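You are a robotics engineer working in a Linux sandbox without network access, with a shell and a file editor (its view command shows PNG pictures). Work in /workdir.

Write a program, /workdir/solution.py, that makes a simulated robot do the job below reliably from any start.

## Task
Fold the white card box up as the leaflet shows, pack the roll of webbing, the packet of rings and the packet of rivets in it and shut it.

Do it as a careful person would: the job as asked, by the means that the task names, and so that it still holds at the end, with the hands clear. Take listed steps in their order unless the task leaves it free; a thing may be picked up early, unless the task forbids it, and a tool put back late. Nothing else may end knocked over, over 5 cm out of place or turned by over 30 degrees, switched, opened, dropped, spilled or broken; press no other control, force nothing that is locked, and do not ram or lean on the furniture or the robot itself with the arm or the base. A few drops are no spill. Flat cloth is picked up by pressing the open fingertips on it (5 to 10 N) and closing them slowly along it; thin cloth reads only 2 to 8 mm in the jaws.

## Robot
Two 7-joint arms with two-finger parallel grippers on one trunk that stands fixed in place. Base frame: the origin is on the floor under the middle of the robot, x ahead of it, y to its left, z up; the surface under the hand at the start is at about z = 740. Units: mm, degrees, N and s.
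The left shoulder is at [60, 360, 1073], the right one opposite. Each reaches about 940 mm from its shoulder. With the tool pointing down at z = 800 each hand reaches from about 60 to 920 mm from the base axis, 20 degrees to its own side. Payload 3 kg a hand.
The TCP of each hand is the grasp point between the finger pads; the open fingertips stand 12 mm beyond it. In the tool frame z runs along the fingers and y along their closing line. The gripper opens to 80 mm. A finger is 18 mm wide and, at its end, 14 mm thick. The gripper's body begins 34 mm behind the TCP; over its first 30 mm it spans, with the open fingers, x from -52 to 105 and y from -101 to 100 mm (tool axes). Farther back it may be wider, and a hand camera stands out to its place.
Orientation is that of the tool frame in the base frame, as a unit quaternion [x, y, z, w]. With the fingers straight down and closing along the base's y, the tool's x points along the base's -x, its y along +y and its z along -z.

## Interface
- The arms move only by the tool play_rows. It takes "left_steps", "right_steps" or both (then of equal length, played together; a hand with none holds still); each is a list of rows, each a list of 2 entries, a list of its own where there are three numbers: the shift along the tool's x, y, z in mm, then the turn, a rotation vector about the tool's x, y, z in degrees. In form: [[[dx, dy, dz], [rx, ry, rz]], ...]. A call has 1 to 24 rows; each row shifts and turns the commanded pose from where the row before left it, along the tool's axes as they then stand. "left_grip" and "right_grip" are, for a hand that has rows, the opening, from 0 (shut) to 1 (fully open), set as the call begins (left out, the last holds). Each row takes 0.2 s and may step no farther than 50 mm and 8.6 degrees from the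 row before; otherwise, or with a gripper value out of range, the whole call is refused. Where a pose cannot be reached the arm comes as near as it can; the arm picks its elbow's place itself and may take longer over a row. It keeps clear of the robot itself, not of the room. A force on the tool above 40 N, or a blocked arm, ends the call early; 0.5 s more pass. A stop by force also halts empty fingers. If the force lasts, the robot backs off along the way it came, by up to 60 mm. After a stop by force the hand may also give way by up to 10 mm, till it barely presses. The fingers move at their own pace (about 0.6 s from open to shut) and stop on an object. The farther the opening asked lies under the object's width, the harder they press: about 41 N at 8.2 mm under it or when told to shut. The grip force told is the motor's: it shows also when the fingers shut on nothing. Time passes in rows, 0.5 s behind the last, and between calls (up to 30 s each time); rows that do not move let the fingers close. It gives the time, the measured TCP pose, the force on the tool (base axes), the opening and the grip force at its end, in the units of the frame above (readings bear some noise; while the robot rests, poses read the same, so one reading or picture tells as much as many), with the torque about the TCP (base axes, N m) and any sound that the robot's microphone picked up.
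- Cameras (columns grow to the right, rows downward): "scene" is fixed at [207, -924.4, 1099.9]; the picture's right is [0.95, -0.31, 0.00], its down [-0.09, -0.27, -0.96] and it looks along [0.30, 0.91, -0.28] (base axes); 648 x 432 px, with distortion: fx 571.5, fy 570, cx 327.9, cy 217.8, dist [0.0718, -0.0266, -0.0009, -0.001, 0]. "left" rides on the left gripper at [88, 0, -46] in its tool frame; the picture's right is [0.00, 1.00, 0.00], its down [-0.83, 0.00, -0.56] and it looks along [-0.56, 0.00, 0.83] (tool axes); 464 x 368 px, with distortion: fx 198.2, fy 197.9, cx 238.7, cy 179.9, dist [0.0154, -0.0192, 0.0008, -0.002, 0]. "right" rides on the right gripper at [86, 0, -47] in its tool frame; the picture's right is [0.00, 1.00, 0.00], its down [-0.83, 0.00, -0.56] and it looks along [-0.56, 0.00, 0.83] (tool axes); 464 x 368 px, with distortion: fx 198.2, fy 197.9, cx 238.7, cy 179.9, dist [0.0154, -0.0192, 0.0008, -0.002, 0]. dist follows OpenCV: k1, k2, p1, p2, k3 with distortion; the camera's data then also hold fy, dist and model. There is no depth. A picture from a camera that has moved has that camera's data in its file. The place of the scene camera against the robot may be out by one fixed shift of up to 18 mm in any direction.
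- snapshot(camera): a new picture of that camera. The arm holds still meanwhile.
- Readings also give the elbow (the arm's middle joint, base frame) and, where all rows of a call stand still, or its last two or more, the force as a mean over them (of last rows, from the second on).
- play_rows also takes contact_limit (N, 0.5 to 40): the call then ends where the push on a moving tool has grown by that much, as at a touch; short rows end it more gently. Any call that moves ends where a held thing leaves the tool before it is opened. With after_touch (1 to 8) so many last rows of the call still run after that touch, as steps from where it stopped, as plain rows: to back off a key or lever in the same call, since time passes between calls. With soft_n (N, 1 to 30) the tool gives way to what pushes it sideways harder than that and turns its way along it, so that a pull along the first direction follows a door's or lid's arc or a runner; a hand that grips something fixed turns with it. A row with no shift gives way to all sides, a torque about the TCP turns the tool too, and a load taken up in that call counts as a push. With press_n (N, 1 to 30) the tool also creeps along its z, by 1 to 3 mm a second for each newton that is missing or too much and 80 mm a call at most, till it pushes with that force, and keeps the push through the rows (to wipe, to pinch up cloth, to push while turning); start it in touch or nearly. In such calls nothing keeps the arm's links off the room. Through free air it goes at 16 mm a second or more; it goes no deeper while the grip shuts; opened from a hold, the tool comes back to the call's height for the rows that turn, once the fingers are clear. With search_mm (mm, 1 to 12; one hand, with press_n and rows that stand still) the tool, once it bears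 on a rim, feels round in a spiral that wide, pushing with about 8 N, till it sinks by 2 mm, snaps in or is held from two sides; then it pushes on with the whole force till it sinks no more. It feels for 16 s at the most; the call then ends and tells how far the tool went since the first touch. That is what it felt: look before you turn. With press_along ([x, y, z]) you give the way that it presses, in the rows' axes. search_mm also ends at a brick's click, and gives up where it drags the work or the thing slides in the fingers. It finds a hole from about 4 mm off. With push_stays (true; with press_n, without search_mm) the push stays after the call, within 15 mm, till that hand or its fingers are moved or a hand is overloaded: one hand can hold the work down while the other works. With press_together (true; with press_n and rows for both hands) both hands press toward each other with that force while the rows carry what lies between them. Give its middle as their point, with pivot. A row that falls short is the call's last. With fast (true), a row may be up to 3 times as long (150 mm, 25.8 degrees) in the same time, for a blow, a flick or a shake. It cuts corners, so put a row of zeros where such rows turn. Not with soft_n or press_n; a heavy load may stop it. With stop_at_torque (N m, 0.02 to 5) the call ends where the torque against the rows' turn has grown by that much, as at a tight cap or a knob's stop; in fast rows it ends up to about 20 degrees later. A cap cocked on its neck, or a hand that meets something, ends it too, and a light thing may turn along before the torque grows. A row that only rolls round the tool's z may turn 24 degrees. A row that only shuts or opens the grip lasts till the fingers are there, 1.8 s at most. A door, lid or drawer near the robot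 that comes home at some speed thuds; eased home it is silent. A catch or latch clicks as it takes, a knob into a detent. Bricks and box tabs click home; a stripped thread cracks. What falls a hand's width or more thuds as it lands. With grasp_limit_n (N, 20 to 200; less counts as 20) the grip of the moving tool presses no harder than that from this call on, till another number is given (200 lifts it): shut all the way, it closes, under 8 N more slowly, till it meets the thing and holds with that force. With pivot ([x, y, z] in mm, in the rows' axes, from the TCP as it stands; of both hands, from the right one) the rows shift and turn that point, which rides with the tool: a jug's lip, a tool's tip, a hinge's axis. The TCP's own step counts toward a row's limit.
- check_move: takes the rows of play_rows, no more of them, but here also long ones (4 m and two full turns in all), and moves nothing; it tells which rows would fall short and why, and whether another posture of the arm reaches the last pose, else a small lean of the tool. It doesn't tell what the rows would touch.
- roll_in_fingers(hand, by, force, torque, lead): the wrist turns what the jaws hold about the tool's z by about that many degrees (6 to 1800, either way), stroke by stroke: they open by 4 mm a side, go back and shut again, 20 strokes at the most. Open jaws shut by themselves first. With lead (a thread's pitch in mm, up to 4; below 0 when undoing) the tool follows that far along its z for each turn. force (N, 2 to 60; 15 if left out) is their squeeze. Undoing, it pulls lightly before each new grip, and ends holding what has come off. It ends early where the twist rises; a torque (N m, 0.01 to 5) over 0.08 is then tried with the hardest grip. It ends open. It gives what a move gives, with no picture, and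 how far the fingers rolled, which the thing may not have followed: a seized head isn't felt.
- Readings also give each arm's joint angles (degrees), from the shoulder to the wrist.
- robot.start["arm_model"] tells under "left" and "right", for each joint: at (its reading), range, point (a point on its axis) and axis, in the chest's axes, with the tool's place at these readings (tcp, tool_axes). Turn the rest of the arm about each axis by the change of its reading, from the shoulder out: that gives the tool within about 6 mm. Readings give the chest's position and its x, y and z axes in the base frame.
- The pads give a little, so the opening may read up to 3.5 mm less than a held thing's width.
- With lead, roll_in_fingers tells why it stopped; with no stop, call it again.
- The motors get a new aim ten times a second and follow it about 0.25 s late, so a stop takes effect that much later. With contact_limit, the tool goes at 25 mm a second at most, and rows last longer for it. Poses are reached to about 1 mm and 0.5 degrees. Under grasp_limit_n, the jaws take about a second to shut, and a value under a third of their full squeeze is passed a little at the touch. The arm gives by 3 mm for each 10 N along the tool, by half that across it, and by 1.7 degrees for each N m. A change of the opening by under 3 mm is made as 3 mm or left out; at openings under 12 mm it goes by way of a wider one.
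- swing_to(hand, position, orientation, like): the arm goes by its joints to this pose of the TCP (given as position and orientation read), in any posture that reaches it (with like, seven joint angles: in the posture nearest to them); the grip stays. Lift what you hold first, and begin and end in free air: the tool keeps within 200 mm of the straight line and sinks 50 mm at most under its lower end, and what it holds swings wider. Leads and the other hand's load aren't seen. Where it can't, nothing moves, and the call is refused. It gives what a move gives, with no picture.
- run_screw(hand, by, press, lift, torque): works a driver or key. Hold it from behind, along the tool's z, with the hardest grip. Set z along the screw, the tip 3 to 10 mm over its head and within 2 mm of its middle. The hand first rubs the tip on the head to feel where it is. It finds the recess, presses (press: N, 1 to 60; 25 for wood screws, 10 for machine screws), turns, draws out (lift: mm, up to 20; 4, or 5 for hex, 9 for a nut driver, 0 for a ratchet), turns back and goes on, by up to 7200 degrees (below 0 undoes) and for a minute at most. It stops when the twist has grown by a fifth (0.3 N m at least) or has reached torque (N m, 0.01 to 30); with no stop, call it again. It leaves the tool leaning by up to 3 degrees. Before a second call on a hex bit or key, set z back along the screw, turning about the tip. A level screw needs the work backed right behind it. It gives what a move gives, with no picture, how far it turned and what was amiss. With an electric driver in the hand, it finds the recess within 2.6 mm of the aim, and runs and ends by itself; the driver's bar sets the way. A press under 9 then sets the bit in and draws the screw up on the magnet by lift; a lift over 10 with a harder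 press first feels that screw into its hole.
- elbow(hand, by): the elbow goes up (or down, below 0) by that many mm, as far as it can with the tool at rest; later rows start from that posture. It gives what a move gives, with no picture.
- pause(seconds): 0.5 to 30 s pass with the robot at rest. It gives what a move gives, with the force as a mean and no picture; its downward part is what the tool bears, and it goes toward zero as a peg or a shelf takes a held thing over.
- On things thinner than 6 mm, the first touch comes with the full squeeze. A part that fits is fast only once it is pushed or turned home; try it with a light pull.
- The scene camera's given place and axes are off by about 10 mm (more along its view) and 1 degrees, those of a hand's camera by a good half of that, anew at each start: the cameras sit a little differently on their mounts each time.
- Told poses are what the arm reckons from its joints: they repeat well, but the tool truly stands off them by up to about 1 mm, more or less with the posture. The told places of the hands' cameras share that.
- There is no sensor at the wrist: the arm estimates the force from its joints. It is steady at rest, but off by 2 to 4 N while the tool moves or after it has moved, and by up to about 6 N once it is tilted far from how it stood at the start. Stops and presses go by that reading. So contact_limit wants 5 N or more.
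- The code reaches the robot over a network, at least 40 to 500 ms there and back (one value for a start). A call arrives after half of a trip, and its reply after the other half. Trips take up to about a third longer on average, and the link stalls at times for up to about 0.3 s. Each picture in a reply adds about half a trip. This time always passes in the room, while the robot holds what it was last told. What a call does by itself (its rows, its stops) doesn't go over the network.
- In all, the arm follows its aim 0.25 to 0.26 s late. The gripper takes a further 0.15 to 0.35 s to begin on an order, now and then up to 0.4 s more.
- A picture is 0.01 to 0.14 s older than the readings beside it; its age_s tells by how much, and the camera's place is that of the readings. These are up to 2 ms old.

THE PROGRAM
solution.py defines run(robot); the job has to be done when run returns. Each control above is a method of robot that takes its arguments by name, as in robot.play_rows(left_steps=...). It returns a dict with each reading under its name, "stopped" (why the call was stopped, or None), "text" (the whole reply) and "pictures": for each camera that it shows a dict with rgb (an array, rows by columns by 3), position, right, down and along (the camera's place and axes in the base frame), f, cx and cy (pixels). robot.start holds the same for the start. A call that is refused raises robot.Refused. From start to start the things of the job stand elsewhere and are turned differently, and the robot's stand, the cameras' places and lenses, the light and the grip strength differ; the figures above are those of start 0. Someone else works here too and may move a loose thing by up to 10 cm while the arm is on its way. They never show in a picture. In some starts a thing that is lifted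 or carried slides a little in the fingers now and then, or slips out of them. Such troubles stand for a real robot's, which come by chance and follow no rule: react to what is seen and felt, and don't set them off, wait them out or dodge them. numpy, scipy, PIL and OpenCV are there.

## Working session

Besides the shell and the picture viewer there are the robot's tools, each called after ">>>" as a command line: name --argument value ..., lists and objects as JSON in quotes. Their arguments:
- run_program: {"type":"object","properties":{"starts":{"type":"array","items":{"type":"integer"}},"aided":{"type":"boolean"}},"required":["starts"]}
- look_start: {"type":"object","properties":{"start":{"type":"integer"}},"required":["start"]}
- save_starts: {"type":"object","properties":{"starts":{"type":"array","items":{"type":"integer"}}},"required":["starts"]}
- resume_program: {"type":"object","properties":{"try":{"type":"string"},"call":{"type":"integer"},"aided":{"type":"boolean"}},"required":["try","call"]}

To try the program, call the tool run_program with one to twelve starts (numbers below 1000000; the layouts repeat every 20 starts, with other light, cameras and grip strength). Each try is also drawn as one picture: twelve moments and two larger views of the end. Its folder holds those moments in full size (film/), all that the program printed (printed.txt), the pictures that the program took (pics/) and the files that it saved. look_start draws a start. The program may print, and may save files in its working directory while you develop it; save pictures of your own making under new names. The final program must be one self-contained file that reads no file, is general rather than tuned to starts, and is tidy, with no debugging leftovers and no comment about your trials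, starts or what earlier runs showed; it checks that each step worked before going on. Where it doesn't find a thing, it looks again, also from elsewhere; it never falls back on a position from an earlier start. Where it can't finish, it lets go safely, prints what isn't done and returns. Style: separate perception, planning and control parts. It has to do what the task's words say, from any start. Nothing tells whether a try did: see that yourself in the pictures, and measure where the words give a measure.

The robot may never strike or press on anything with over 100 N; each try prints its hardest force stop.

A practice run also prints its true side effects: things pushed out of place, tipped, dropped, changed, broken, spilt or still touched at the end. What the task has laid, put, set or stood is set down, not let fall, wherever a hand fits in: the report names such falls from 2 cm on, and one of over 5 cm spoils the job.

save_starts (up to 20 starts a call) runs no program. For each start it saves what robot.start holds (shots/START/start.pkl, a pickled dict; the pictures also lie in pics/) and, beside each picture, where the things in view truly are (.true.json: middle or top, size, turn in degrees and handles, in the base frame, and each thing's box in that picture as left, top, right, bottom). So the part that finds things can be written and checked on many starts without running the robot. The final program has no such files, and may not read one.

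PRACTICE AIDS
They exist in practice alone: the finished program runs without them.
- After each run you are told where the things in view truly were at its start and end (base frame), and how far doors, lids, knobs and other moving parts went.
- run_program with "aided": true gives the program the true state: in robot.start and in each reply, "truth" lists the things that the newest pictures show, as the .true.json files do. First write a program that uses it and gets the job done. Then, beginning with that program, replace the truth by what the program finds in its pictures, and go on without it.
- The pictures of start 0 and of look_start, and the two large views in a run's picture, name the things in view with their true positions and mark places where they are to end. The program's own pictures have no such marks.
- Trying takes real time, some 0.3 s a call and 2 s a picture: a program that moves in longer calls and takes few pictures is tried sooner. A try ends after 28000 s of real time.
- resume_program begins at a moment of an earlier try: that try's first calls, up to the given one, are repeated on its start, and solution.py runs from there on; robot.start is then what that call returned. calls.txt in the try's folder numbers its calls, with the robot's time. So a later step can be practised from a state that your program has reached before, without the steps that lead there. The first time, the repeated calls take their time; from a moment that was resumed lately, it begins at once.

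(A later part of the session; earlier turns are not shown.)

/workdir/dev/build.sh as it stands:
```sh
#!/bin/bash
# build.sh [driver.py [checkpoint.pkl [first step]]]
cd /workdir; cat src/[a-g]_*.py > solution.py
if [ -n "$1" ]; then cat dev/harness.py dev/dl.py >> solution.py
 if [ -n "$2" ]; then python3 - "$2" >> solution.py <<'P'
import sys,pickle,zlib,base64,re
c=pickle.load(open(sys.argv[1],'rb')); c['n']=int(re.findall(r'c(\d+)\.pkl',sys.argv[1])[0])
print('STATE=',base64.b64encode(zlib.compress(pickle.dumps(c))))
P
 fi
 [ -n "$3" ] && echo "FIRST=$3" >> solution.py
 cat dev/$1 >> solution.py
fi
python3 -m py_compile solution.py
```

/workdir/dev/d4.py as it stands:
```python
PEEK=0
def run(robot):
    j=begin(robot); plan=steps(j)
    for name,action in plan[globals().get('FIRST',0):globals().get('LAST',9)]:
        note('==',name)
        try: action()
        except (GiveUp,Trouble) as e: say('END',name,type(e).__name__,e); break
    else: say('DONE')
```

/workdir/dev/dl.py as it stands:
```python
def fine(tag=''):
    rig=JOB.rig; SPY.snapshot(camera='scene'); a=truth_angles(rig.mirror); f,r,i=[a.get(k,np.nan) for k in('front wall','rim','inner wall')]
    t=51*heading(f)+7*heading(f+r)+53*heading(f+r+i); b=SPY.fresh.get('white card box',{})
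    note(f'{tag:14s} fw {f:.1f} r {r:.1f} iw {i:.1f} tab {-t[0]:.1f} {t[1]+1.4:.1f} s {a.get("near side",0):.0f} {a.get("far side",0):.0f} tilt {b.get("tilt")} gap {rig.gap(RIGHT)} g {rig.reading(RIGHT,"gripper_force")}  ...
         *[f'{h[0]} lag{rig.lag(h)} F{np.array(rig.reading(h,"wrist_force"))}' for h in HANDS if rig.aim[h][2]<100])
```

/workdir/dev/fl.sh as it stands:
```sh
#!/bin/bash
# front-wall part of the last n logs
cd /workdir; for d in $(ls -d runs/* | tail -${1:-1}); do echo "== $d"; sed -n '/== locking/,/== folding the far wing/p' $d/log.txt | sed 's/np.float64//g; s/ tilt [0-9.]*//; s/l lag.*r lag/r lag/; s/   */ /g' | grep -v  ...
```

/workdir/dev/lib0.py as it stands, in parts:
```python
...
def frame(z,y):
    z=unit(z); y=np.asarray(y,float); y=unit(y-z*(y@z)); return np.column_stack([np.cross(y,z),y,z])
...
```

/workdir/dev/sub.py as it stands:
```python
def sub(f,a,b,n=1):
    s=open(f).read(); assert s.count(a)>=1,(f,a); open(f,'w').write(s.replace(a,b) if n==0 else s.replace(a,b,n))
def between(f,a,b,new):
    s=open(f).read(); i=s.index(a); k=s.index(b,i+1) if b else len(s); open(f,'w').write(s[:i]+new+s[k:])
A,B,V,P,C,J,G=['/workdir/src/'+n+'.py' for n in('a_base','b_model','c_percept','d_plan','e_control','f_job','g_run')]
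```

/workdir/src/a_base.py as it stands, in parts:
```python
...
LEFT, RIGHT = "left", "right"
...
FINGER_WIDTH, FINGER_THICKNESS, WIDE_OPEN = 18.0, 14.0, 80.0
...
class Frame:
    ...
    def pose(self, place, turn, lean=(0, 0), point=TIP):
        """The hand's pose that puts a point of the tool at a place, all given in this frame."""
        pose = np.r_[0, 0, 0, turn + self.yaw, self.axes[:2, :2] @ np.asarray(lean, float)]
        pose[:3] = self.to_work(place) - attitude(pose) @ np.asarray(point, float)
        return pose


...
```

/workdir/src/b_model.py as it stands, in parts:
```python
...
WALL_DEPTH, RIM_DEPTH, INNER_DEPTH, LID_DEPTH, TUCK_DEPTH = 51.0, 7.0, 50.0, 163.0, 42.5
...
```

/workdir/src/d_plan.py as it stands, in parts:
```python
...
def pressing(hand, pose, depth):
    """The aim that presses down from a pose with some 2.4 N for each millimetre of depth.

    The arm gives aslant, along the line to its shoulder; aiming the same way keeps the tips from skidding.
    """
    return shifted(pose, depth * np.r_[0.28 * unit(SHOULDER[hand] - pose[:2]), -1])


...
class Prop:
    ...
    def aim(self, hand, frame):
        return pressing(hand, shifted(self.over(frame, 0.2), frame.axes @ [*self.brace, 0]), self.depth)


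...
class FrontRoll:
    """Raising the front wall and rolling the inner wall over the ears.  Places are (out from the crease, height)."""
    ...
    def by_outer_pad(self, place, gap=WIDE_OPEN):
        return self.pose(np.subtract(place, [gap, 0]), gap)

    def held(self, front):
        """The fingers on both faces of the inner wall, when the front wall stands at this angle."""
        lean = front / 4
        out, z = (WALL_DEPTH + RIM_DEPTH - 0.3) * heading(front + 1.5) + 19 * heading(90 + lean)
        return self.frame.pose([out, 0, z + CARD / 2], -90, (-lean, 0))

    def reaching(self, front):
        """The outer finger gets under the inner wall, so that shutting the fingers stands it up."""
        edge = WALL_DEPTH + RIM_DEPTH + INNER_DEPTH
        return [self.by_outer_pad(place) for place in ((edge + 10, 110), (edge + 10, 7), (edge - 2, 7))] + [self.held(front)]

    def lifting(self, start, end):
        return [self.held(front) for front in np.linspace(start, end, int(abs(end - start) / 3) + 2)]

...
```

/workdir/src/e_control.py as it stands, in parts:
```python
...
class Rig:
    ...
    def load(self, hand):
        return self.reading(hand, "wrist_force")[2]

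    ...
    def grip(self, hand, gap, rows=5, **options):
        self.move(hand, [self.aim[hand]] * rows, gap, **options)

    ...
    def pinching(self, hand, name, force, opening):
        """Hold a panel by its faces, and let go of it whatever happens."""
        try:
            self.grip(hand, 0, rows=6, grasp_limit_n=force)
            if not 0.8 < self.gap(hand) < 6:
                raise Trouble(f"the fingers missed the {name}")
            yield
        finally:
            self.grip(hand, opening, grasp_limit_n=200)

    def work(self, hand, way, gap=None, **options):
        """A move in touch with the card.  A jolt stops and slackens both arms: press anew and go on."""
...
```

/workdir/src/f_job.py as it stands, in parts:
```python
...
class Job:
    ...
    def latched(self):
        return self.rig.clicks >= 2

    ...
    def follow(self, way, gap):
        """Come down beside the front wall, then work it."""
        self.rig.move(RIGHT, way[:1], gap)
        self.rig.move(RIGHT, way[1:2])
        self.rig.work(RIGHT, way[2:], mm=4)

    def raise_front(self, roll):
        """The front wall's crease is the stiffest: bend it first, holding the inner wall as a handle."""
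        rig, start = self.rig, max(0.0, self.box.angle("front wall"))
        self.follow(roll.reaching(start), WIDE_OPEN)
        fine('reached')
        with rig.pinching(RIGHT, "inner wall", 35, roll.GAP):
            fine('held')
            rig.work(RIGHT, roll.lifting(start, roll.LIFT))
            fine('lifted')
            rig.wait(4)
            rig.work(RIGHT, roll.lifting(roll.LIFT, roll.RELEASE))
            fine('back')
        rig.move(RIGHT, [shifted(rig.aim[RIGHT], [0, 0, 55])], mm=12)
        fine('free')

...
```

```bash
cd /workdir/dev; cat > e1.py <<'E'
from sub import *
between(P,'    def reaching(self, front):','    def lifting(self','''    def reaching(self, front):
        """The outer pad lifts the inner wall by its edge, so far that shutting the fingers stands it up."""
        edge = WALL_DEPTH + RIM_DEPTH + INNER_DEPTH
        places = ((edge + 8, 110), (edge + 8, 8), (edge - 3, 8), (96, 21), (85, 31))
        return [self.by_outer_pad(place, self.GAP) for place in places] + [self.held(front)]

''')
sub(J,'self.follow(roll.reaching(start), WIDE_OPEN)','self.follow(roll.reaching(start), roll.GAP)')
sub(C,'self.grip(hand, 0, rows=6, grasp_limit_n=force)','self.work(hand, [self.aim[hand]] * 6, 0, grasp_limit_n=force)')
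E
python3 e1.py; cp d4.py d3.py; cat >> d3.py <<'E'
def astride(self, depth, lean=0.0):
    return pressing(RIGHT, self.frame.pose([-4.5, 0, 58], -90, (-lean,0), [0,0,-34]), depth)
FrontRoll.astride=astride
def press_rim(self, roll):
    rig, depth = self.rig, 9.0
    rig.work(RIGHT, [roll.astride(depth)], mm=1)
    while rig.load(RIGHT) < 22 and depth < 20 and not self.latched():
        depth += 1; rig.work(RIGHT, [roll.astride(depth)], mm=0.7)
    fine('latch pre')
    rig.work(RIGHT, [roll.astride(depth,1.5)]+[roll.astride(depth,3)]*5, 13)
    fine('latch open')
    for lean in (3,3,4,4,5,5,6):
        if self.latched(): break
        depth += np.clip((29 - rig.load(RIGHT)) / 2.8, 0, 2)
        rig.work(RIGHT, [roll.astride(depth,lean)]*5, mm=0.7)
        fine(f'latch {depth:.1f} {lean}')
    rig.work(RIGHT, [roll.astride(3)], mm=3)
Job.press_rim=press_rim
E
cd ..; grep -h -B1 '== locking' runs/101_start{8,9,15,11}/log.txt | cut -c1-30; bash dev/build.sh d3.py runs/101_start8/c$(grep '== locking' runs/101_start8/log.txt | tr -dc 0-9).pkl 8
```

```text
[192] inspect t=427 box 532.4 
[192] == locking the front wal
--
[237] inspect t=514 box 442.3 
[237] == locking the front wal
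--
[180] inspect t=385 box 477.5 
[180] == locking the front wal
--
[192] inspect t=404 box 457.5 
[192] == locking the front wal
```

```bash
cd /workdir; ls; wc -l src/*.py; cat dev/d3.py; cat dev/d4.py; cat dev/build.sh
```

```text
__pycache__
dev
pics
runs
shots
sites
solution.py
src
src_bak_2140
src_bak_2225
src_bak_2340
start0
view
  144 src/a_base.py
  129 src/b_model.py
  395 src/c_percept.py
  539 src/d_plan.py
  236 src/e_control.py
  590 src/f_job.py
   36 src/g_run.py
 2069 total
PEEK=0
def run(robot):
    j=begin(robot); plan=steps(j)
    for name,action in plan[globals().get('FIRST',0):globals().get('LAST',9)]:
        note('==',name)
        try: action()
        except (GiveUp,Trouble) as e: say('END',name,type(e).__name__,e); break
    else: say('DONE')
def astride(self, depth, lean=0.0):
    return pressing(RIGHT, self.frame.pose([-4.5, 0, 58], -90, (-lean,0), [0,0,-34]), depth)
FrontRoll.astride=astride
def press_rim(self, roll):
    rig, depth = self.rig, 9.0
    rig.work(RIGHT, [roll.astride(depth)], mm=1)
    while rig.load(RIGHT) < 22 and depth < 20 and not self.latched():
        depth += 1; rig.work(RIGHT, [roll.astride(depth)], mm=0.7)
    fine('latch pre')
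    rig.work(RIGHT, [roll.astride(depth,1.5)]+[roll.astride(depth,3)]*5, 13)
    fine('latch open')
    for lean in (3,3,4,4,5,5,6):
        if self.latched(): break
        depth += np.clip((29 - rig.load(RIGHT)) / 2.8, 0, 2)
        rig.work(RIGHT, [roll.astride(depth,lean)]*5, mm=0.7)
        fine(f'latch {depth:.1f} {lean}')
    rig.work(RIGHT, [roll.astride(3)], mm=3)
Job.press_rim=press_rim
PEEK=0
def run(robot):
    j=begin(robot); plan=steps(j)
    for name,action in plan[globals().get('FIRST',0):globals().get('LAST',9)]:
        note('==',name)
        try: action()
        except (GiveUp,Trouble) as e: say('END',name,type(e).__name__,e); break
    else: say('DONE')
#!/bin/bash
# build.sh [driver.py [checkpoint.pkl [first step]]]
cd /workdir; cat src/[a-g]_*.py > solution.py
if [ -n "$1" ]; then cat dev/harness.py dev/dl.py >> solution.py
 if [ -n "$2" ]; then python3 - "$2" >> solution.py <<'P'
import sys,pickle,zlib,base64,re
c=pickle.load(open(sys.argv[1],'rb')); c['n']=int(re.findall(r'c(\d+)\.pkl',sys.argv[1])[0])
print('STATE=',base64.b64encode(zlib.compress(pickle.dumps(c))))
P
 fi
 [ -n "$3" ] && echo "FIRST=$3" >> solution.py
 cat dev/$1 >> solution.py
fi
python3 -m py_compile solution.py
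```

>>> resume_program --try "101_start8" --call 192 --aided true

```text
start 8: the program ran to its end; ended at 559 s after 75 calls; force stops 2, the hardest at 40 N; side effects: none; picture: runs/102_start8/film.png
truly, at the start (base frame, mm): white card box middle [527.0, 5.0, 741.0], turned -19.0 degrees; roll of webbing middle [697.0, -321.0, 750.0], turned -58.0 degrees; white card box inside top [528.0, 7.0, 743.0], turned -19.0 degrees; packet of rings middle [611.0, -428.0, 750.0], turned -79.0 degrees; packet of rivets middle [595.0, 432.0, 750.0], turned 56.0 degrees; white card box inner wall middle [472.0, -155.0, 741.0], turned to -0.0 degrees (shut 90.0, open 0.0); white card box wall top middle [481.0, -128.0, 741.0], turned to -0.0 degrees (shut 90.0, open 0.0); white card box front wall middle [490.0, -101.0, 741.0], turned to -0.0 degrees (shut 90.0, open 0.0); white card box right front ear middle [601.0, -139.0, 741.0], turned to -0.0 degrees (shut 90.0, open 0.0); white card box left front ear middle [380.0, -63.0, 741.0], turned to -0.0 degrees (shut 90.0, open 0.0); white card box back wall middle [564.0, 111.0, 741.0], turned to -0.0 degrees (shut 90.0, open 0.0); white card box left back ear middle [454.0, 149.0, 741.0], turned to 0.0 degrees (shut 90.0, open 0.0); white card box lid middle [599.0, 212.0, 741.0], turned to 0.0 degrees (shut 90.0, open 0.0); white card box left lid wing middle [500.0, 251.0, 741.0], turned to 0.0 degrees (shut 90.0, open 0.0); white card box right side middle [638.0, -33.0, 741.0], turned to 0.0 degrees (shut 90.0, open 0.0); white card box left side middle [417.0, 44.0, 741.0], turned to 0.0 degrees (shut 90.0, open 0.0)
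truly, at the end (base frame, mm): white card box middle [531.0, -103.0, 741.0], turned -10.0 degrees; roll of webbing middle [707.0, -408.0, 750.0], turned -58.0 degrees; white card box inside top [531.0, -101.0, 743.0], turned -10.0 degrees; packet of rings middle [611.0, -428.0, 750.0], turned -79.0 degrees; packet of rivets middle [595.0, 432.0, 750.0], turned 56.0 degrees; white card box wall top middle [516.0, -185.0, 793.0], turned to 81.2 degrees (shut 90.0, open 0.0); white card box right side middle [621.0, -119.0, 767.0], turned to 88.8 degrees (shut 90.0, open 0.0); white card box right front ear middle [578.0, -196.0, 768.0], turned to 89.6 degrees (shut 90.0, open 0.0); white card box inner wall middle [517.0, -182.0, 768.0], turned to 97.9 degrees (shut 90.0, open 0.0); white card box front wall middle [516.0, -189.0, 767.0], turned to 89.5 degrees (shut 90.0, open 0.0); white card box right back ear middle [608.0, -30.0, 768.0], turned to 85.9 degrees (shut 90.0, open 0.0); white card box left front ear middle [455.0, -174.0, 768.0], turned to 89.6 degrees (shut 90.0, open 0.0); white card box lid flap middle [586.0, 214.0, 742.0], turned to 0.0 degrees (shut 90.0, open 0.0); white card box left side middle [440.0, -87.0, 767.0], turned to 88.8 degrees (shut 90.0, open 0.0); white card box left back ear middle [483.0, -9.0, 768.0], turned to 87.9 degrees (shut 90.0, open 0.0); white card box back wall middle [550.0, 7.0, 741.0], turned to -0.0 degrees (shut 90.0, open 0.0)
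truly, parts that move: white card box inner wall turns from 90 (shut) to 0 (open) degrees: -0 at the start, -0 to 127.9 on the way, 97.9 at the end; white card box wall top turns from 90 (shut) to 0 (open) degrees: -0 at the start, -0.4 to 81.2 on the way, 81.2 at the end; white card box front wall turns from 90 (shut) to 0 (open) degrees: -0 at the start, -0.1 to 90.5 on the way, 89.5 at the end; white card box right front ear turns from 90 (shut) to 0 (open) degrees: -0 at the start, -47.5 to 164.2 on the way, 89.6 at the end; white card box left front ear turns from 90 (shut) to 0 (open) degrees: -0 at the start, -54.9 to 163.2 on the way, 89.6 at the end; white card box back wall turns from 90 (shut) to 0 (open) degrees: -0 at the start, -0.6 to 4 on the way, -0 at the end; white card box left back ear turns from 90 (shut) to 0 (open) degrees: 0 at the start, -48.3 to 163.8 on the way, 87.9 at the end; white card box lid turns from 90 (shut) to 0 (open) degrees: 0 at the start, -0.1 to 0.2 on the way, 0 at the end
[228] STOP ['roll_front', 'latch', 'work'] stopped in row 3 (left hand): the force on the tool passed its limit at 40 N (the readings are from after the stop); the commanded pose is n
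[231] STOP ['roll_front', 'latch', 'work'] stopped in row 3 (left hand): the force on the tool passed its limit at 40 N (the readings are from after the stop); the commanded pose is n
DONE
```

```bash
cd /workdir; bash dev/fl.sh; cat src/f_job.py
```

```text
== runs/102_start8
[203] bite inner wall dz 0.05 z 0.9 then 0.6 resisted 3.6
[204] left 3.9
[209] reached fw 3.8 r 5.7 iw 30.9 tab -98.2 40.3 s 86 86 gap 55.6 g 0.3 clicks 0 r lag[ 0.7 0.9 -0.2] F[-0.3 -2.9 -0.2]
[211] held fw 10.5 r 15.4 iw 62.3 tab -58.1 66.7 s 86 86 gap 2.4 g 40.9 clicks 0 r lag[ 0.5 1. -0.2] F[ 0.1 -0.7 -0.6]
[214] lifted fw 85.0 r 2.1 iw 20.3 tab 11.1 109.8 s 86 86 gap 2.4 g 41.1 clicks 0 r lag[ 0.3 -1.2 -0.2] F[ 1.3 -4.6 0.1]
[217] back fw 53.6 r 5.3 iw 39.9 tab -25.8 100.8 s 86 86 gap 2.4 g 41.3 clicks 0 r lag[ 0.4 1.3 -0.3] F[ 0.8 -0.9 -0.2]
[220] free fw 47.2 r 4.3 iw 33.4 tab -43.7 97.1 s 86 86 gap 55.6 g 0.1 clicks 0 l lag[2.9 0.1 7.6] F[ 3.1 3.5 13.4]
[225] rolled fw 90.5 r 24.9 iw 96.8 tab 48.3 30.5 s 86 86 gap 55.6 g 0.1 clicks 0 r lag[1.4 1. 2.9] F[-1.4 -1.6 9.5]
[237] pinched fw 90.5 r 39.7 iw 125.8 tab 17.8 6.3 s 87 87 gap 11.9 g 41.8 clicks 0 r lag[0.9 0.2 8.7] F[-4.3 -5.8 20.1]
[241] pinch 8 fw 90.5 r 58.0 iw 120.3 tab 7.5 3.1 s 88 88 gap 9.8 g 8.8 clicks 0 r lag[ 1.7 -3. 4. ] F[ -0.9 -10.9 9.9]
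[245] pinch 7 fw 90.5 r 58.7 iw 120.6 tab 6.6 3.0 s 88 88 gap 8.8 g 21.5 clicks 0 r lag[ 0.4 -1.3 3. ] F[-1.4 -4.8 6.8]
[249] latch pre fw 90.5 r 60.1 iw 119.4 tab 6.5 2.8 s 88 88 gap 8.8 g 21.1 clicks 0 r lag[2.4 0.2 9.8] F[-3.6 -2.3 22.7]
[251] latch open fw 90.3 r 78.8 iw 100.2 tab 7.8 0.7 s 89 89 gap 12.9 g 0.5 clicks 0 r lag[2.8 1.7 8. ] F[-0.7 -1.2 16.9]
[253] latch 13.0 3 fw 89.8 r 80.9 iw 99.1 tab 6.9 0.5 s 89 89 gap 12.9 g 0.0 clicks 2 r lag[3.3 1.6 9.7] F[ 0.7 -2.2 21.7]
[267] inspect t=559 box 533.0 -102.8 -9.5 err 2.0 0.2 0.5 | est fw=90 r=79 iw=100 | true r=81 fs=89 ffe=90 iw=98 fw=90 fbe=86 nfe=90 ns=89 nbe=88


# ======================================================================================
# The job
# ======================================================================================

def succeeds(what, action):
    try:
        action()
    except Trouble as trouble:
        print(f"{what}: {trouble}")
        return False
    return True


class Job:
    def __init__(self, robot):
        self.rig = Rig(robot)
        self.box = None
        self.site = None
        self.stations = {}
        self.doubted = None
        self.is_shut = False
        self.places = {}
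        self.packed = set()

    def persist(self, what, done, act, recover, tries=4):
        """Act, draw back and look, till the looks tell that it is done."""
        for _ in range(tries):
            if done():
                return
            if not succeeds(what, act) or not done():
                if not any(succeeds(what, recover) for _ in range(3)):
                    break
        if not done():
            raise GiveUp(f"no success in {what}")

    # ---- looking

    def survey_views(self, x):
        rig = self.rig
        goals = {hand: Frame().pose([x, 300 * outward(hand), 380], 180, (12, 0)) for hand in HANDS}
        rig.play({hand: [at_height(rig.aim[hand], max(rig.aim[hand][2], 300)), goals[hand]] for hand in HANDS},
                 {hand: WIDE_OPEN for hand in HANDS})
        return [rig.look(hand) for hand in HANDS]

    def survey(self):
        """Find the blank, learn how the cameras sit from views all round it, and map the table."""
        rig = self.rig
        for hand in HANDS:
            rig.fix_aim(hand)
            rig.mounts[hand][:] = 0
        views = []
        for x in SURVEY_XS:
            views += self.survey_views(x)
            box = find_box(views) if len(views) > 2 else None
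            if box:
                break
        else:
            raise Trouble("the flat box is not to be seen")
        if abs(box.frame.yaw) > 90:
            rig.mirror_frame()
            for view in views:
                view.mirror()
            box = Box(Frame(box.frame.x, -box.frame.y, wrap(180 - box.frame.yaw)))

        middle = np.clip(box.frame.to_work([0, 70]), [400, -120], [600, 120])
        for hand in HANDS:
            rig.move(other(hand), [Frame().pose([450, -460 * outward(hand), 330], 180)])
            for turn in (90, 0) if hand == LEFT else (270, 360):
                ahead = np.array([cos(turn), sin(turn)]) * (0 if turn % 180 == 0 else 50)
                rig.move(hand, [view_pose(middle + ahead, turn, 290)])
                views.append(rig.look(hand))
            rig.move(hand, [Frame().pose([450, 460 * outward(hand), 330], 180)])
        box, agreed = fit_box(views, box, mounts=list(rig.mounts.values()), reaches=(12, 7, 3, 2))
        if agreed < 0.6:
            raise Trouble("the pictures of the flat box disagree")
        self.box = box
        self.note_goods(views)
        self.site = Site(views, box, list(self.places.values()))
        self.stations = choose_stations(self.site)

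    def find_work(self):
        self.persist("finding the flat box", lambda: self.site is not None, self.survey, lambda: None, tries=3)

    def note_goods(self, views):
        for goods in GOODS:
            seen = [s for s in (find_goods(view, goods) for view in views) if s]
            if seen:
                self.places[goods] = min(seen, key=lambda s: s.misfit)

    def search(self, goods):
        """Look into the box and over the table for a thing whose place is not known."""
        if goods not in self.places:
            self.note_goods([self.view_from_above(0, CLOSE_VIEW_HEIGHT)])
        for x in SURVEY_XS:
            if goods not in self.places:
                self.stand_back()
                self.note_goods(self.survey_views(x))
        if goods not in self.places:
            raise Trouble(f"the {goods.name} is not to be seen")

    def rest(self, hand):
        rig = self.rig
        if hand in rig.inexact or not np.allclose(rig.aim[hand], rest_pose(hand)):
            rig.lift_off(hand)
            rig.travel(hand, rest_pose(hand))
            rig.straighten(hand)

    def stand_back(self):
        for hand in sorted(HANDS, key=lambda hand: -self.rig.aim[hand][0]):
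            self.rest(hand)

    def withdraw(self):
        """Leave with the hands clear of the work."""
        if self.stations:
            any(succeeds("drawing the hands back", self.stand_back) for _ in range(3))

    def view_from_above(self, y, height=VIEW_HEIGHT):
        rig, frame = self.rig, self.box.frame
        place = frame.to_work([-10, y])
        hand = LEFT if place[1] > 0 else RIGHT
        self.stand_back()
        rig.travel(hand, view_pose(np.minimum(place, [620, 1e3]), 180 + frame.yaw, height), height=height)
        return rig.look(hand)

    def inspect(self, y=0.0, unknowns=()):
        """See where the box lies and how the given creases stand; if need be from elsewhere."""
        for shift, height in ((0, VIEW_HEIGHT), (110, VIEW_HEIGHT + 70), (-110, VIEW_HEIGHT + 70)):
            view = self.view_from_above(y + shift, height)
            box = track_box(view, self.box, unknowns)
            if box:
                self.box = box
                return self.note_goods([view])
        raise Trouble("the box is not to be seen")

    def inspect_crease(self, crease, guesses):
        """Seen from its hinge's side, a panel raised a little looks like a flat one: then look from beyond its edge."""
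        self.inspect(np.clip(crease.hinge.y, -20, 230), [guesses])
        if sum(map(self.box.angle, guesses[0].keys() & {crease.name, *FRONT_CREASES})) < 45:
            x, y = self.box.frame.carry(crease.hinge).to_work([crease.depth + 80, 0])
            self.stand_back()
            pose = view_pose([np.clip(x, 230, 760), y], turn_for(crease.hand, 0 if x > 560 else 180), VIEW_HEIGHT)
            self.rig.travel(crease.hand, pose, height=VIEW_HEIGHT)
            self.box = track_box(self.rig.look(crease.hand), self.box, [guesses]) or self.box
            note('second look', {k: round(self.box.angle(k)) for k in guesses[0]})

    def confirm_box(self, hand):
        """Make sure that nobody has moved the box.  A doubt that the next look from above does not bear out is dropped."""
        frame, doubted, self.doubted = self.box.frame, self.doubted, None
        if doubted is None or frame.distance(doubted) > 4:
            seen, agreed = fit_box([self.rig.look(hand)], self.box, reaches=(6, 3))
            note('approach', round(agreed, 2), seen.frame.origin - frame.origin, round(seen.frame.yaw - frame.yaw, 1))
            if agreed < (0.2 if self.rig.holds_something(hand) else 0.35) or frame.distance(seen.frame) > 5:
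                self.doubted = frame
                raise Trouble("the box seems to have moved")

    def approach(self, hand, pose, gap):
        self.stand_back()
        self.rig.travel(hand, at_height(pose, TRAVEL_HEIGHT), gap)
        self.confirm_box(hand)

    def hold(self, hand, prop):
        self.approach(hand, prop.over(self.box.frame, 0), prop.gap)
        self.rig.bear_down(hand, prop, self.box.frame)

    # ---- the goods

    def obstacles(self, goods):
        """What stands up from the table beside this thing."""
        raised = [corners for corners in self.box.slabs().values() if corners[..., 2].max() > 10]
        return raised + [sighting.corners() for neighbour, sighting in self.places.items() if neighbour is not goods]

    def pick(self, goods):
        """Look closely, take the thing across its width and make sure of it.  Gives the hand and the sighting."""
        rig = self.rig
        self.search(goods)
        sighting = self.places.pop(goods)
        self.packed.discard(goods)
        hand = hand_for(sighting.frame)
        self.rest(other(hand))
        for _ in range(3):
            turn, opening = plan_grasp(self.site, hand, sighting, self.obstacles(goods))
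            rig.travel(hand, Frame().pose(np.r_[sighting.frame.origin[:2], TRAVEL_HEIGHT], turn), WIDE_OPEN)
            before, sighting = sighting, find_goods(rig.look(hand), goods)
            if sighting is None:
                raise Trouble(f"the {goods.name} is no longer there")
            if sighting.frame.distance(before.frame) < 15:
                break
        if not sighting.goods.round:
            turn += wrap(sighting.frame.yaw - turn, 180)
        floor = CARD if within_walls(self.box, sighting.frame.origin) else 0.0

        def pose(z):
            return Frame().pose(np.r_[sighting.frame.origin[:2], floor + z], turn)

        rig.move(hand, [pose(TRAVEL_HEIGHT - 30)], opening)
        rig.move(hand, [pose(max(WALL_TOP if floor else 0, sighting.goods.height) + 12)])
        tilt = abs(attitude(uncramped(hand, pose(0)))[2, 1])
        if rig.touch(hand, [pose(max(grasp_height(sighting.goods), 3 + tilt * (opening / 2 + FINGER_THICKNESS)))], 12):
            raise Trouble(f"the fingers came down on something beside the {goods.name}")
        rig.grip(hand, 0, rows=6)
        note('picked', goods.name, rig.gap(hand), sighting.goods.width, sighting.frame, round(sighting.misfit, 1))
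        if abs(rig.gap(hand) + 1 - sighting.goods.width) > 5:
            rig.grip(hand, opening)
            raise Trouble(f"the fingers missed the {goods.name}")
        return hand, sighting

    def let_go(self, hand, goods):
        """Open the fingers.  The roll's soft rim may cling to one, so the hand rises a little and looks."""
        rig, pose, width = self.rig, self.rig.aim[hand], self.rig.gap(hand)
        if not goods.round:
            return rig.grip(hand, width + 11)
        for turn in (15, -15, 30, -30):
            rig.grip(hand, WIDE_OPEN)
            before = rig.look(hand)
            rig.move(hand, [shifted(pose, [0, 0, 16])], mm=8)
            if not rides_along(goods, before, rig.look(hand)):
                return
            rig.move(hand, [pose, pose + [0, 0, 0, turn, 0, 0]], mm=4)
            rig.grip(hand, width + 2)
        raise GiveUp(f"the {goods.name} clings to a finger")

    def set_down(self, hand, goods, goal):
        """Lower the thing till it bears, wherever it now sits in the fingers, and let go."""
        self.rig.move(hand, [shifted(goal, [0, 0, 13])], mm=15)
        self.rig.touch(hand, [shifted(goal, [0, 0, -1.5])], 7)
        self.let_go(hand, goods)

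    def transfer(self, goods, choose_goal, before_lowering=None):
        """Carry a thing to a pose.  If that goes wrong while it is still held, it is put back."""
        rig = self.rig
        hand, sighting = self.pick(goods)
        start, goal = rig.aim[hand], choose_goal(hand, sighting)
        if within_walls(self.box, start) and within_walls(self.box, goal) and abs(goal[3] - start[3]) < 25:
            way = [shifted(pose, [0, 0, 26]) for pose in (start, goal)]
        else:
            way = plan_carry(self.site, start, goal, self.obstacles(goods), sighting.goods.radius)
        try:
            rig.move(hand, way, mm=20)
            if abs(rig.gap(hand) + 1 - sighting.goods.width) > 5:
                raise Trouble(f"the {goods.name} has slipped out")
            if before_lowering:
                before_lowering(hand)
            self.set_down(hand, goods, goal)
        except Trouble:
            if rig.holds_something(hand):
                rig.travel(hand, shifted(start, [0, 0, 20]))
                self.set_down(hand, goods, start)
            raise
        rig.lift_off(hand)
        self.note_goods([rig.look(hand)])

    def park(self, goods, ground):
        def spot(hand, sighting):
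            place = choose_parking(self.site, sighting, ground, self.obstacles(goods))
            return Frame().pose(place + [0, 0, grasp_height(sighting.goods)], self.rig.aim[hand][3])

        self.transfer(goods, spot)

    def clear_ground(self, frames, more=()):
        ground = needed_ground(frames, self.stations.values()) + list(more)

        def aside(goods):
            sighting = self.places.get(goods)
            return goods in self.packed or (sighting is not None and not in_the_way(self.site, sighting, ground))

        def look_again(goods):
            self.stand_back()
            self.search(goods)

        for goods in GOODS:
            self.persist(f"moving the {goods.name} aside", lambda: aside(goods),
                         lambda: self.park(goods, ground), lambda: look_again(goods))

    def is_packed(self, goods):
        """It has to lie well in the box, and to have been set down there rather than lost from the fingers."""
        return goods in self.packed and goods in self.places and well_packed(self.box, self.places[goods])

    def pack(self, goods):
        def berth(hand, sighting):
            return self.box.frame.pose(goods.berth.origin + [0, 0, CARD + grasp_height(sighting.goods)], 180)

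        def put_in():
            self.transfer(goods, berth, self.confirm_box)
            self.packed.add(goods)

        self.persist(f"packing the {goods.name}", lambda: self.is_packed(goods), put_in, self.inspect, tries=8)

    def check_packing(self):
        """A last look into the box before the lid hides what is in it."""
        self.places.clear()
        for goods in GOODS:
            self.search(goods)
            self.pack(goods)

    # ---- the blank

    def push(self, goal):
        rig, push = self.rig, Push(self.box.frame, goal)
        self.clear_ground(push.places(), [push.fingers()])
        self.approach(push.hand, push.pose(-10, 0), WIDE_OPEN)
        rig.travel(push.hand, push.pose(-10, 6))
        z = rig.skim(push.hand, lambda height: push.pose(-10, height), 0.0, 1.4)
        self.box = Box(push.places()[-1])
        rig.move(push.hand, [push.pose(np.linalg.norm(push.shift), z)], mm=6)
        rig.move(push.hand, [push.pose(np.linalg.norm(push.shift) - 5, z + 8)])

    def draw_in_blank(self):
        goal = choose_first_place(self.site, self.box.frame)
        note('first place', goal)
        self.persist("pushing the flat box within reach", lambda: self.box.frame.distance(goal) < 18,
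                     lambda: self.push(goal), lambda: self.inspect(60), tries=6)
        self.clear_ground([self.box.frame])

    def slide(self, place):
        """Take the box by its near side wall and slide it to a place."""
        rig = self.rig
        frames = plan_slide(self.site, self.box.frame, place)
        self.clear_ground(frames)
        hand = hand_for(Frame(y=frames[0].y + frames[-1].y))
        grips = [wall_grip(hand, frame) for frame in frames]
        self.approach(hand, grips[0], 44)
        rig.travel(hand, grips[0])
        with rig.pinching(hand, "side wall", 20, 44):
            self.box = replace(self.box, frame=place)
            rig.move(hand, [shifted(grip, [0, 0, 1.5]) for grip in grips] + grips[-1:], mm=8, degrees=2)

    def settle(self, place):
        def placed():
            frame = self.box.frame
            return frame.distance(place) < 15 and abs(frame.yaw - place.yaw) < 4

        self.persist("sliding the box into place", placed, lambda: self.slide(place), self.inspect)
        self.clear_ground([self.box.frame])

    # ---- folding

    def take_stand(self, crease, pose, gap):
        """One hand holds the card, the other comes to a pose; the one that the other's forearm passes over goes first."""
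        if crease.holder.elbow_drop:
            self.approach(crease.hand, pose, gap)
            self.rig.travel(crease.hand, pose, gap)
            self.rig.bear_down(other(crease.hand), crease.holder, self.box.frame)
        else:
            self.hold(other(crease.hand), crease.holder)
            self.rig.travel(crease.hand, pose, gap)

    def bite(self, crease, angle):
        """Feel for the flat panel's top and edge, and lift it by that edge.  Gives its hinge as felt."""
        rig, hand, depth = self.rig, crease.hand, crease.depth
        above = 8 + depth * sin(max(angle, 0))
        hinge = self.box.frame.carry(crease.hinge)

        def pose(reach, z):
            return bite_pose(crease, hinge, reach, z)

        self.take_stand(crease, pose(depth - 18, above), 0)
        rig.work(hand, [pose(depth - 18, 0.3)], mm=2)
        hinge = replace(hinge, z=rig.lowest_tip(hand) - CARD + 0.2)
        if abs(hinge.z) > 2.2:
            raise Trouble(f"the {crease.name} does not lie where it was seen")
        rig.move(hand, [pose(depth - 18, above), pose(depth + 4, above), pose(depth + 4, 2.4)], mm=10)
        z = rig.skim(hand, lambda height: pose(depth + 3, height), hinge.z, 0.9)
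        rig.work(hand, [pose(depth - BITE, (z + 0.8) / 2)], mm=1.5)
        resisted = (rig.lag(hand) @ hinge.axes)[0]
        note(f'bite {crease.name} dz {hinge.z:.2f} z {z:.1f} then {rig.lowest_tip(hand) - hinge.z:.1f} resisted {resisted:.1f}')
        if not 1.5 < resisted < BITE + 3:
            raise Trouble(f"the fingers did not meet the edge of the {crease.name}")
        hinge = hinge.carry(Frame(resisted - BITE + BITE_GIVE))
        arc, away = plan_bite(crease, hinge)
        rig.move(hand, arc)
        left = rig.lag(hand) @ hinge.axes @ [cos(crease.bite_to), 0, sin(crease.bite_to)]
        note(f'   left {left:.1f}')
        rig.work(hand, away, mm=10)
        if left < 1.5:
            raise Trouble(f"the {crease.name} slipped off the finger")
        return hinge

    def stroke(self, crease, peak):
        rig, hand, angle = self.rig, crease.hand, self.box.angle(crease.name)
        hinge = self.bite(crease, angle) if angle < BITE_BELOW else self.box.frame.carry(crease.hinge)
        way_in, over, way_out = plan_stroke(crease, hinge, angle, peak)
        if angle >= BITE_BELOW:
            self.take_stand(crease, way_in[0], 0)
        rig.move(hand, way_in)
        rig.work(hand, over)
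        peek('peak')
        rig.wait(crease.dwell)
        rig.work(hand, way_out)

    def fold(self, crease):
        name, (least, most) = crease.name, crease.rest
        peaks = []

        def act():
            angle = self.box.angle(name)
            peak = min(peaks[-1] + least + 2 - angle, 172) if peaks and angle > least - 15 else crease.peak
            self.stroke(crease, peak)
            peaks.append(peak)

        ears = family([name])[1:]
        guesses = [{name: a, **{ear: min(0, 150 - 2 * a) for ear in ears}} for a in range(0, 104, 3)]
        self.persist(f"folding the {name}", lambda: self.box.angle(name) >= least, act,
                     lambda: self.inspect_crease(crease, guesses))

    def fold_first_side(self):
        self.fold(first_crease(self.box.frame))

    def sweep_ear(self, sign, end):
        rig, hand = self.rig, EAR_HAND[end]
        self.hold(other(hand), EAR_HOLDER[end])
        way_in, sweep = plan_ear(self.box.frame, sign, end)
        rig.travel(hand, way_in[0], WIDE_OPEN)
        rig.move(hand, way_in[1:])
        rig.work(hand, sweep, mm=25)

    def fold_ear(self, sign, end):
        name = ear_name(sign, end)
        unknowns = [[{part(sign, "side"): a} for a in range(66, 94, 3)], [{name: a} for a in range(-32, 112, 4)]]
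        self.persist(f"turning the {name} in", lambda: self.box.angle(name) >= EAR_REST,
                     lambda: self.sweep_ear(sign, end), lambda: self.inspect(0, unknowns))

    def pinch_walls(self, roll):
        """With the palm lightly on the rim, bring the tabs over their slots by the lightest pinch that does it."""
        rig = self.rig
        for pinch in (8, 7, 6, 5):
            rig.work(RIGHT, [rig.aim[RIGHT]] * 3, 15)
            rig.work(RIGHT, [roll.astride(0)], mm=4)
            rig.work(RIGHT, [roll.astride(2), *[roll.astride(4)] * 8], pinch)
            fine(f'pinch {pinch}')
            roll.centre(rig.lag(RIGHT))
            if rig.gap(RIGHT) < DOUBLE_WALL + 0.2:
                break

    def press_rim(self, roll):
        """The palm presses the rim down till the tabs click home.  The card yields slowly."""
        rig, depth = self.rig, 9.0
        rig.work(RIGHT, [roll.astride(depth)], mm=1)
        for force in (27, 29, 31, 32.5, 34, 35, 35, 35):
            while rig.load(RIGHT) < force and depth < 20 and not self.latched():
                depth += np.clip((force - rig.load(RIGHT)) / 2.8, 0.6, 2)
                rig.work(RIGHT, [roll.astride(depth)], mm=0.7)
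            if not self.latched():
                rig.wait(5)
            fine(f'latch {depth:.1f}')
            if self.latched():
                break
            roll.centre(rig.lag(RIGHT))
            rig.work(RIGHT, [roll.astride(depth)], mm=0.7)
        rig.work(RIGHT, [roll.astride(3)], mm=3)

    def latched(self):
        return self.rig.clicks >= 2

    def latch(self, roll, caught):
        for pose, gap in roll.pinching(caught):
            self.rig.work(RIGHT, [(self.rig.aim[RIGHT] + pose) / 2, pose, pose], gap)
        fine('pinched')
        if self.rig.gap(RIGHT) < DOUBLE_WALL - 2:
            raise Trouble("the walls are not between the fingers")
        for _ in range(3):
            self.pinch_walls(roll)
            self.press_rim(roll)
            if self.latched():
                return
        raise Trouble("the tabs do not click home")

    def front_stands(self):
        return self.box.angle("front wall") > 80 and self.box.angle("rim") > 35

    def follow(self, way, gap):
        """Come down beside the front wall, then work it."""
        self.rig.move(RIGHT, way[:1], gap)
        self.rig.move(RIGHT, way[1:2])
        self.rig.work(RIGHT, way[2:], mm=4)

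    def raise_front(self, roll):
        """The front wall's crease is the stiffest: bend it first, holding the inner wall as a handle."""
        rig, start = self.rig, max(0.0, self.box.angle("front wall"))
        self.follow(roll.reaching(start), roll.GAP)
        fine('reached')
        with rig.pinching(RIGHT, "inner wall", 35, roll.GAP):
            fine('held')
            rig.work(RIGHT, roll.lifting(start, roll.LIFT))
            fine('lifted')
            rig.wait(4)
            rig.work(RIGHT, roll.lifting(roll.LIFT, roll.RELEASE))
            fine('back')
        rig.move(RIGHT, [shifted(rig.aim[RIGHT], [0, 0, 55])], mm=12)
        fine('free')

    def roll_front(self):
        """Go on from however far the front wall and the inner wall are raised."""
        rig, raised = self.rig, sum(map(self.box.angle, FRONT_CREASES))
        caught = raised > 145 and not self.front_stands()
        if raised < BITE_BELOW:
            roll = FrontRoll(self.bite(INNER_WALL, raised))
        else:
            roll = FrontRoll(self.box.frame.carry(INNER_WALL.hinge))
            self.take_stand(INNER_WALL, roll.rolling()[0], roll.GAP)
        if self.front_stands():
            self.follow(roll.straddling(), roll.GAP)
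        elif caught:
            self.follow(roll.catching(), WIDE_OPEN)
        else:
            if self.box.angle("front wall") < 28:
                self.raise_front(roll)
            self.follow(roll.rolling(), roll.GAP)
        fine('rolled')
        if not self.front_stands():
            rig.clicks = 0
        try:
            self.latch(roll, caught)
        finally:
            rig.work(RIGHT, [rig.aim[RIGHT]] * 5, WIDE_OPEN)

    def fold_front(self):
        guesses = [dict(zip(FRONT_CREASES, angles)) for angles in FRONT_STATES]
        self.persist("locking the front wall", lambda: self.front_stands() and self.latched(),
                     self.roll_front, lambda: self.inspect_crease(INNER_WALL, guesses))
        self.box = self.box.bent({**guesses[-1], FAR_SIDE.name: 89, NEAR_SIDE.name: 89})

    def lid_angle(self):
        return sum(map(self.box.angle, LID_CREASES))

    def lift_lid(self):
        """Bend the back wall's crease by the flap, so that the lid stays up far enough to get behind it."""
        rig, way = self.rig, LidWay(self.box)
        start = max(0.0, way.slope)
        self.approach(LEFT, way.flap_grip(start), 44)
        rig.bear_down(RIGHT, RIM_HOLDER, self.box.frame)
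        rig.travel(LEFT, way.flap_grip(start, 60))
        rig.move(LEFT, [way.flap_grip(start)], mm=10)
        with rig.pinching(LEFT, "flap", 20, 30):
            rig.move(LEFT, [way.flap_grip(angle) for angle in np.linspace(start, way.LIFT, 20)])
            peek('top')
            rig.wait(10)
            rig.move(LEFT, [way.flap_grip(angle) for angle in np.linspace(way.LIFT, 22, 11)])
        rig.move(LEFT, [way.flap_grip(22, 70)], mm=12)

    def lay_lid_over(self, way):
        """One hand holds the box by its rim while the other brings the lid over; then it steers the flap in."""
        rig = self.rig
        rig.bear_down(RIGHT, RIM_HOLDER, self.box.frame)
        raising = way.raising()
        rig.travel(LEFT, raising[0], 0, LID_HEADROOM)
        rig.work(LEFT, raising[1:], mm=7)
        peek('raised')
        rig.work(RIGHT, [rig.let_up(RIGHT), way.tucking(-108)], mm=8)
        rig.work(LEFT, way.lowering(52, 72))
        peek('72')
        rig.work(RIGHT, [way.tucking(-71.5)], mm=4)
        peek('pushed')
        rig.work(LEFT, way.lowering(72, 78.5))
        peek('tucked')
        rig.move(RIGHT, [way.tucking(-125)], mm=10)

    def close_lid(self):
        rig, way = self.rig, LidWay(self.box)
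        self.stand_back()
        try:
            if self.lid_angle() < 165:
                self.lay_lid_over(way)
            else:
                rig.travel(LEFT, way.pushing(90, 78.5, 89), 0)
            for pose in way.lowering(78.5, 93):
                rig.work(LEFT, [pose])
                if rig.lag(LEFT)[2] > 5:
                    raise Trouble("something keeps the lid from going down")
            peek('down')
            rig.wait(20)
            rig.move(LEFT, [shifted(rig.aim[LEFT], [0, 0, 30])], mm=4)
        finally:
            rig.headroom = LID_HEADROOM

    def inspect_lid(self):
        self.inspect(60, [[dict(zip(LID_CREASES, angles)) for angles in LID_STATES]])

    def check_shut(self):
        """A lid that looks shut from high up is looked at again from close by."""
        shut = fit_shut(self.view_from_above(0), self.box)
        self.is_shut = bool(shut and fit_shut(self.view_from_above(0, CLOSE_VIEW_HEIGHT), shut))
        peek('lid seen')
        if not self.is_shut:
            self.inspect_lid()

    def shut(self):
        self.persist("lifting the lid", lambda: LidWay(self.box).slope > 8, self.lift_lid, self.inspect_lid)
        self.persist("shutting the lid", lambda: self.is_shut, self.close_lid, self.check_shut)
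```

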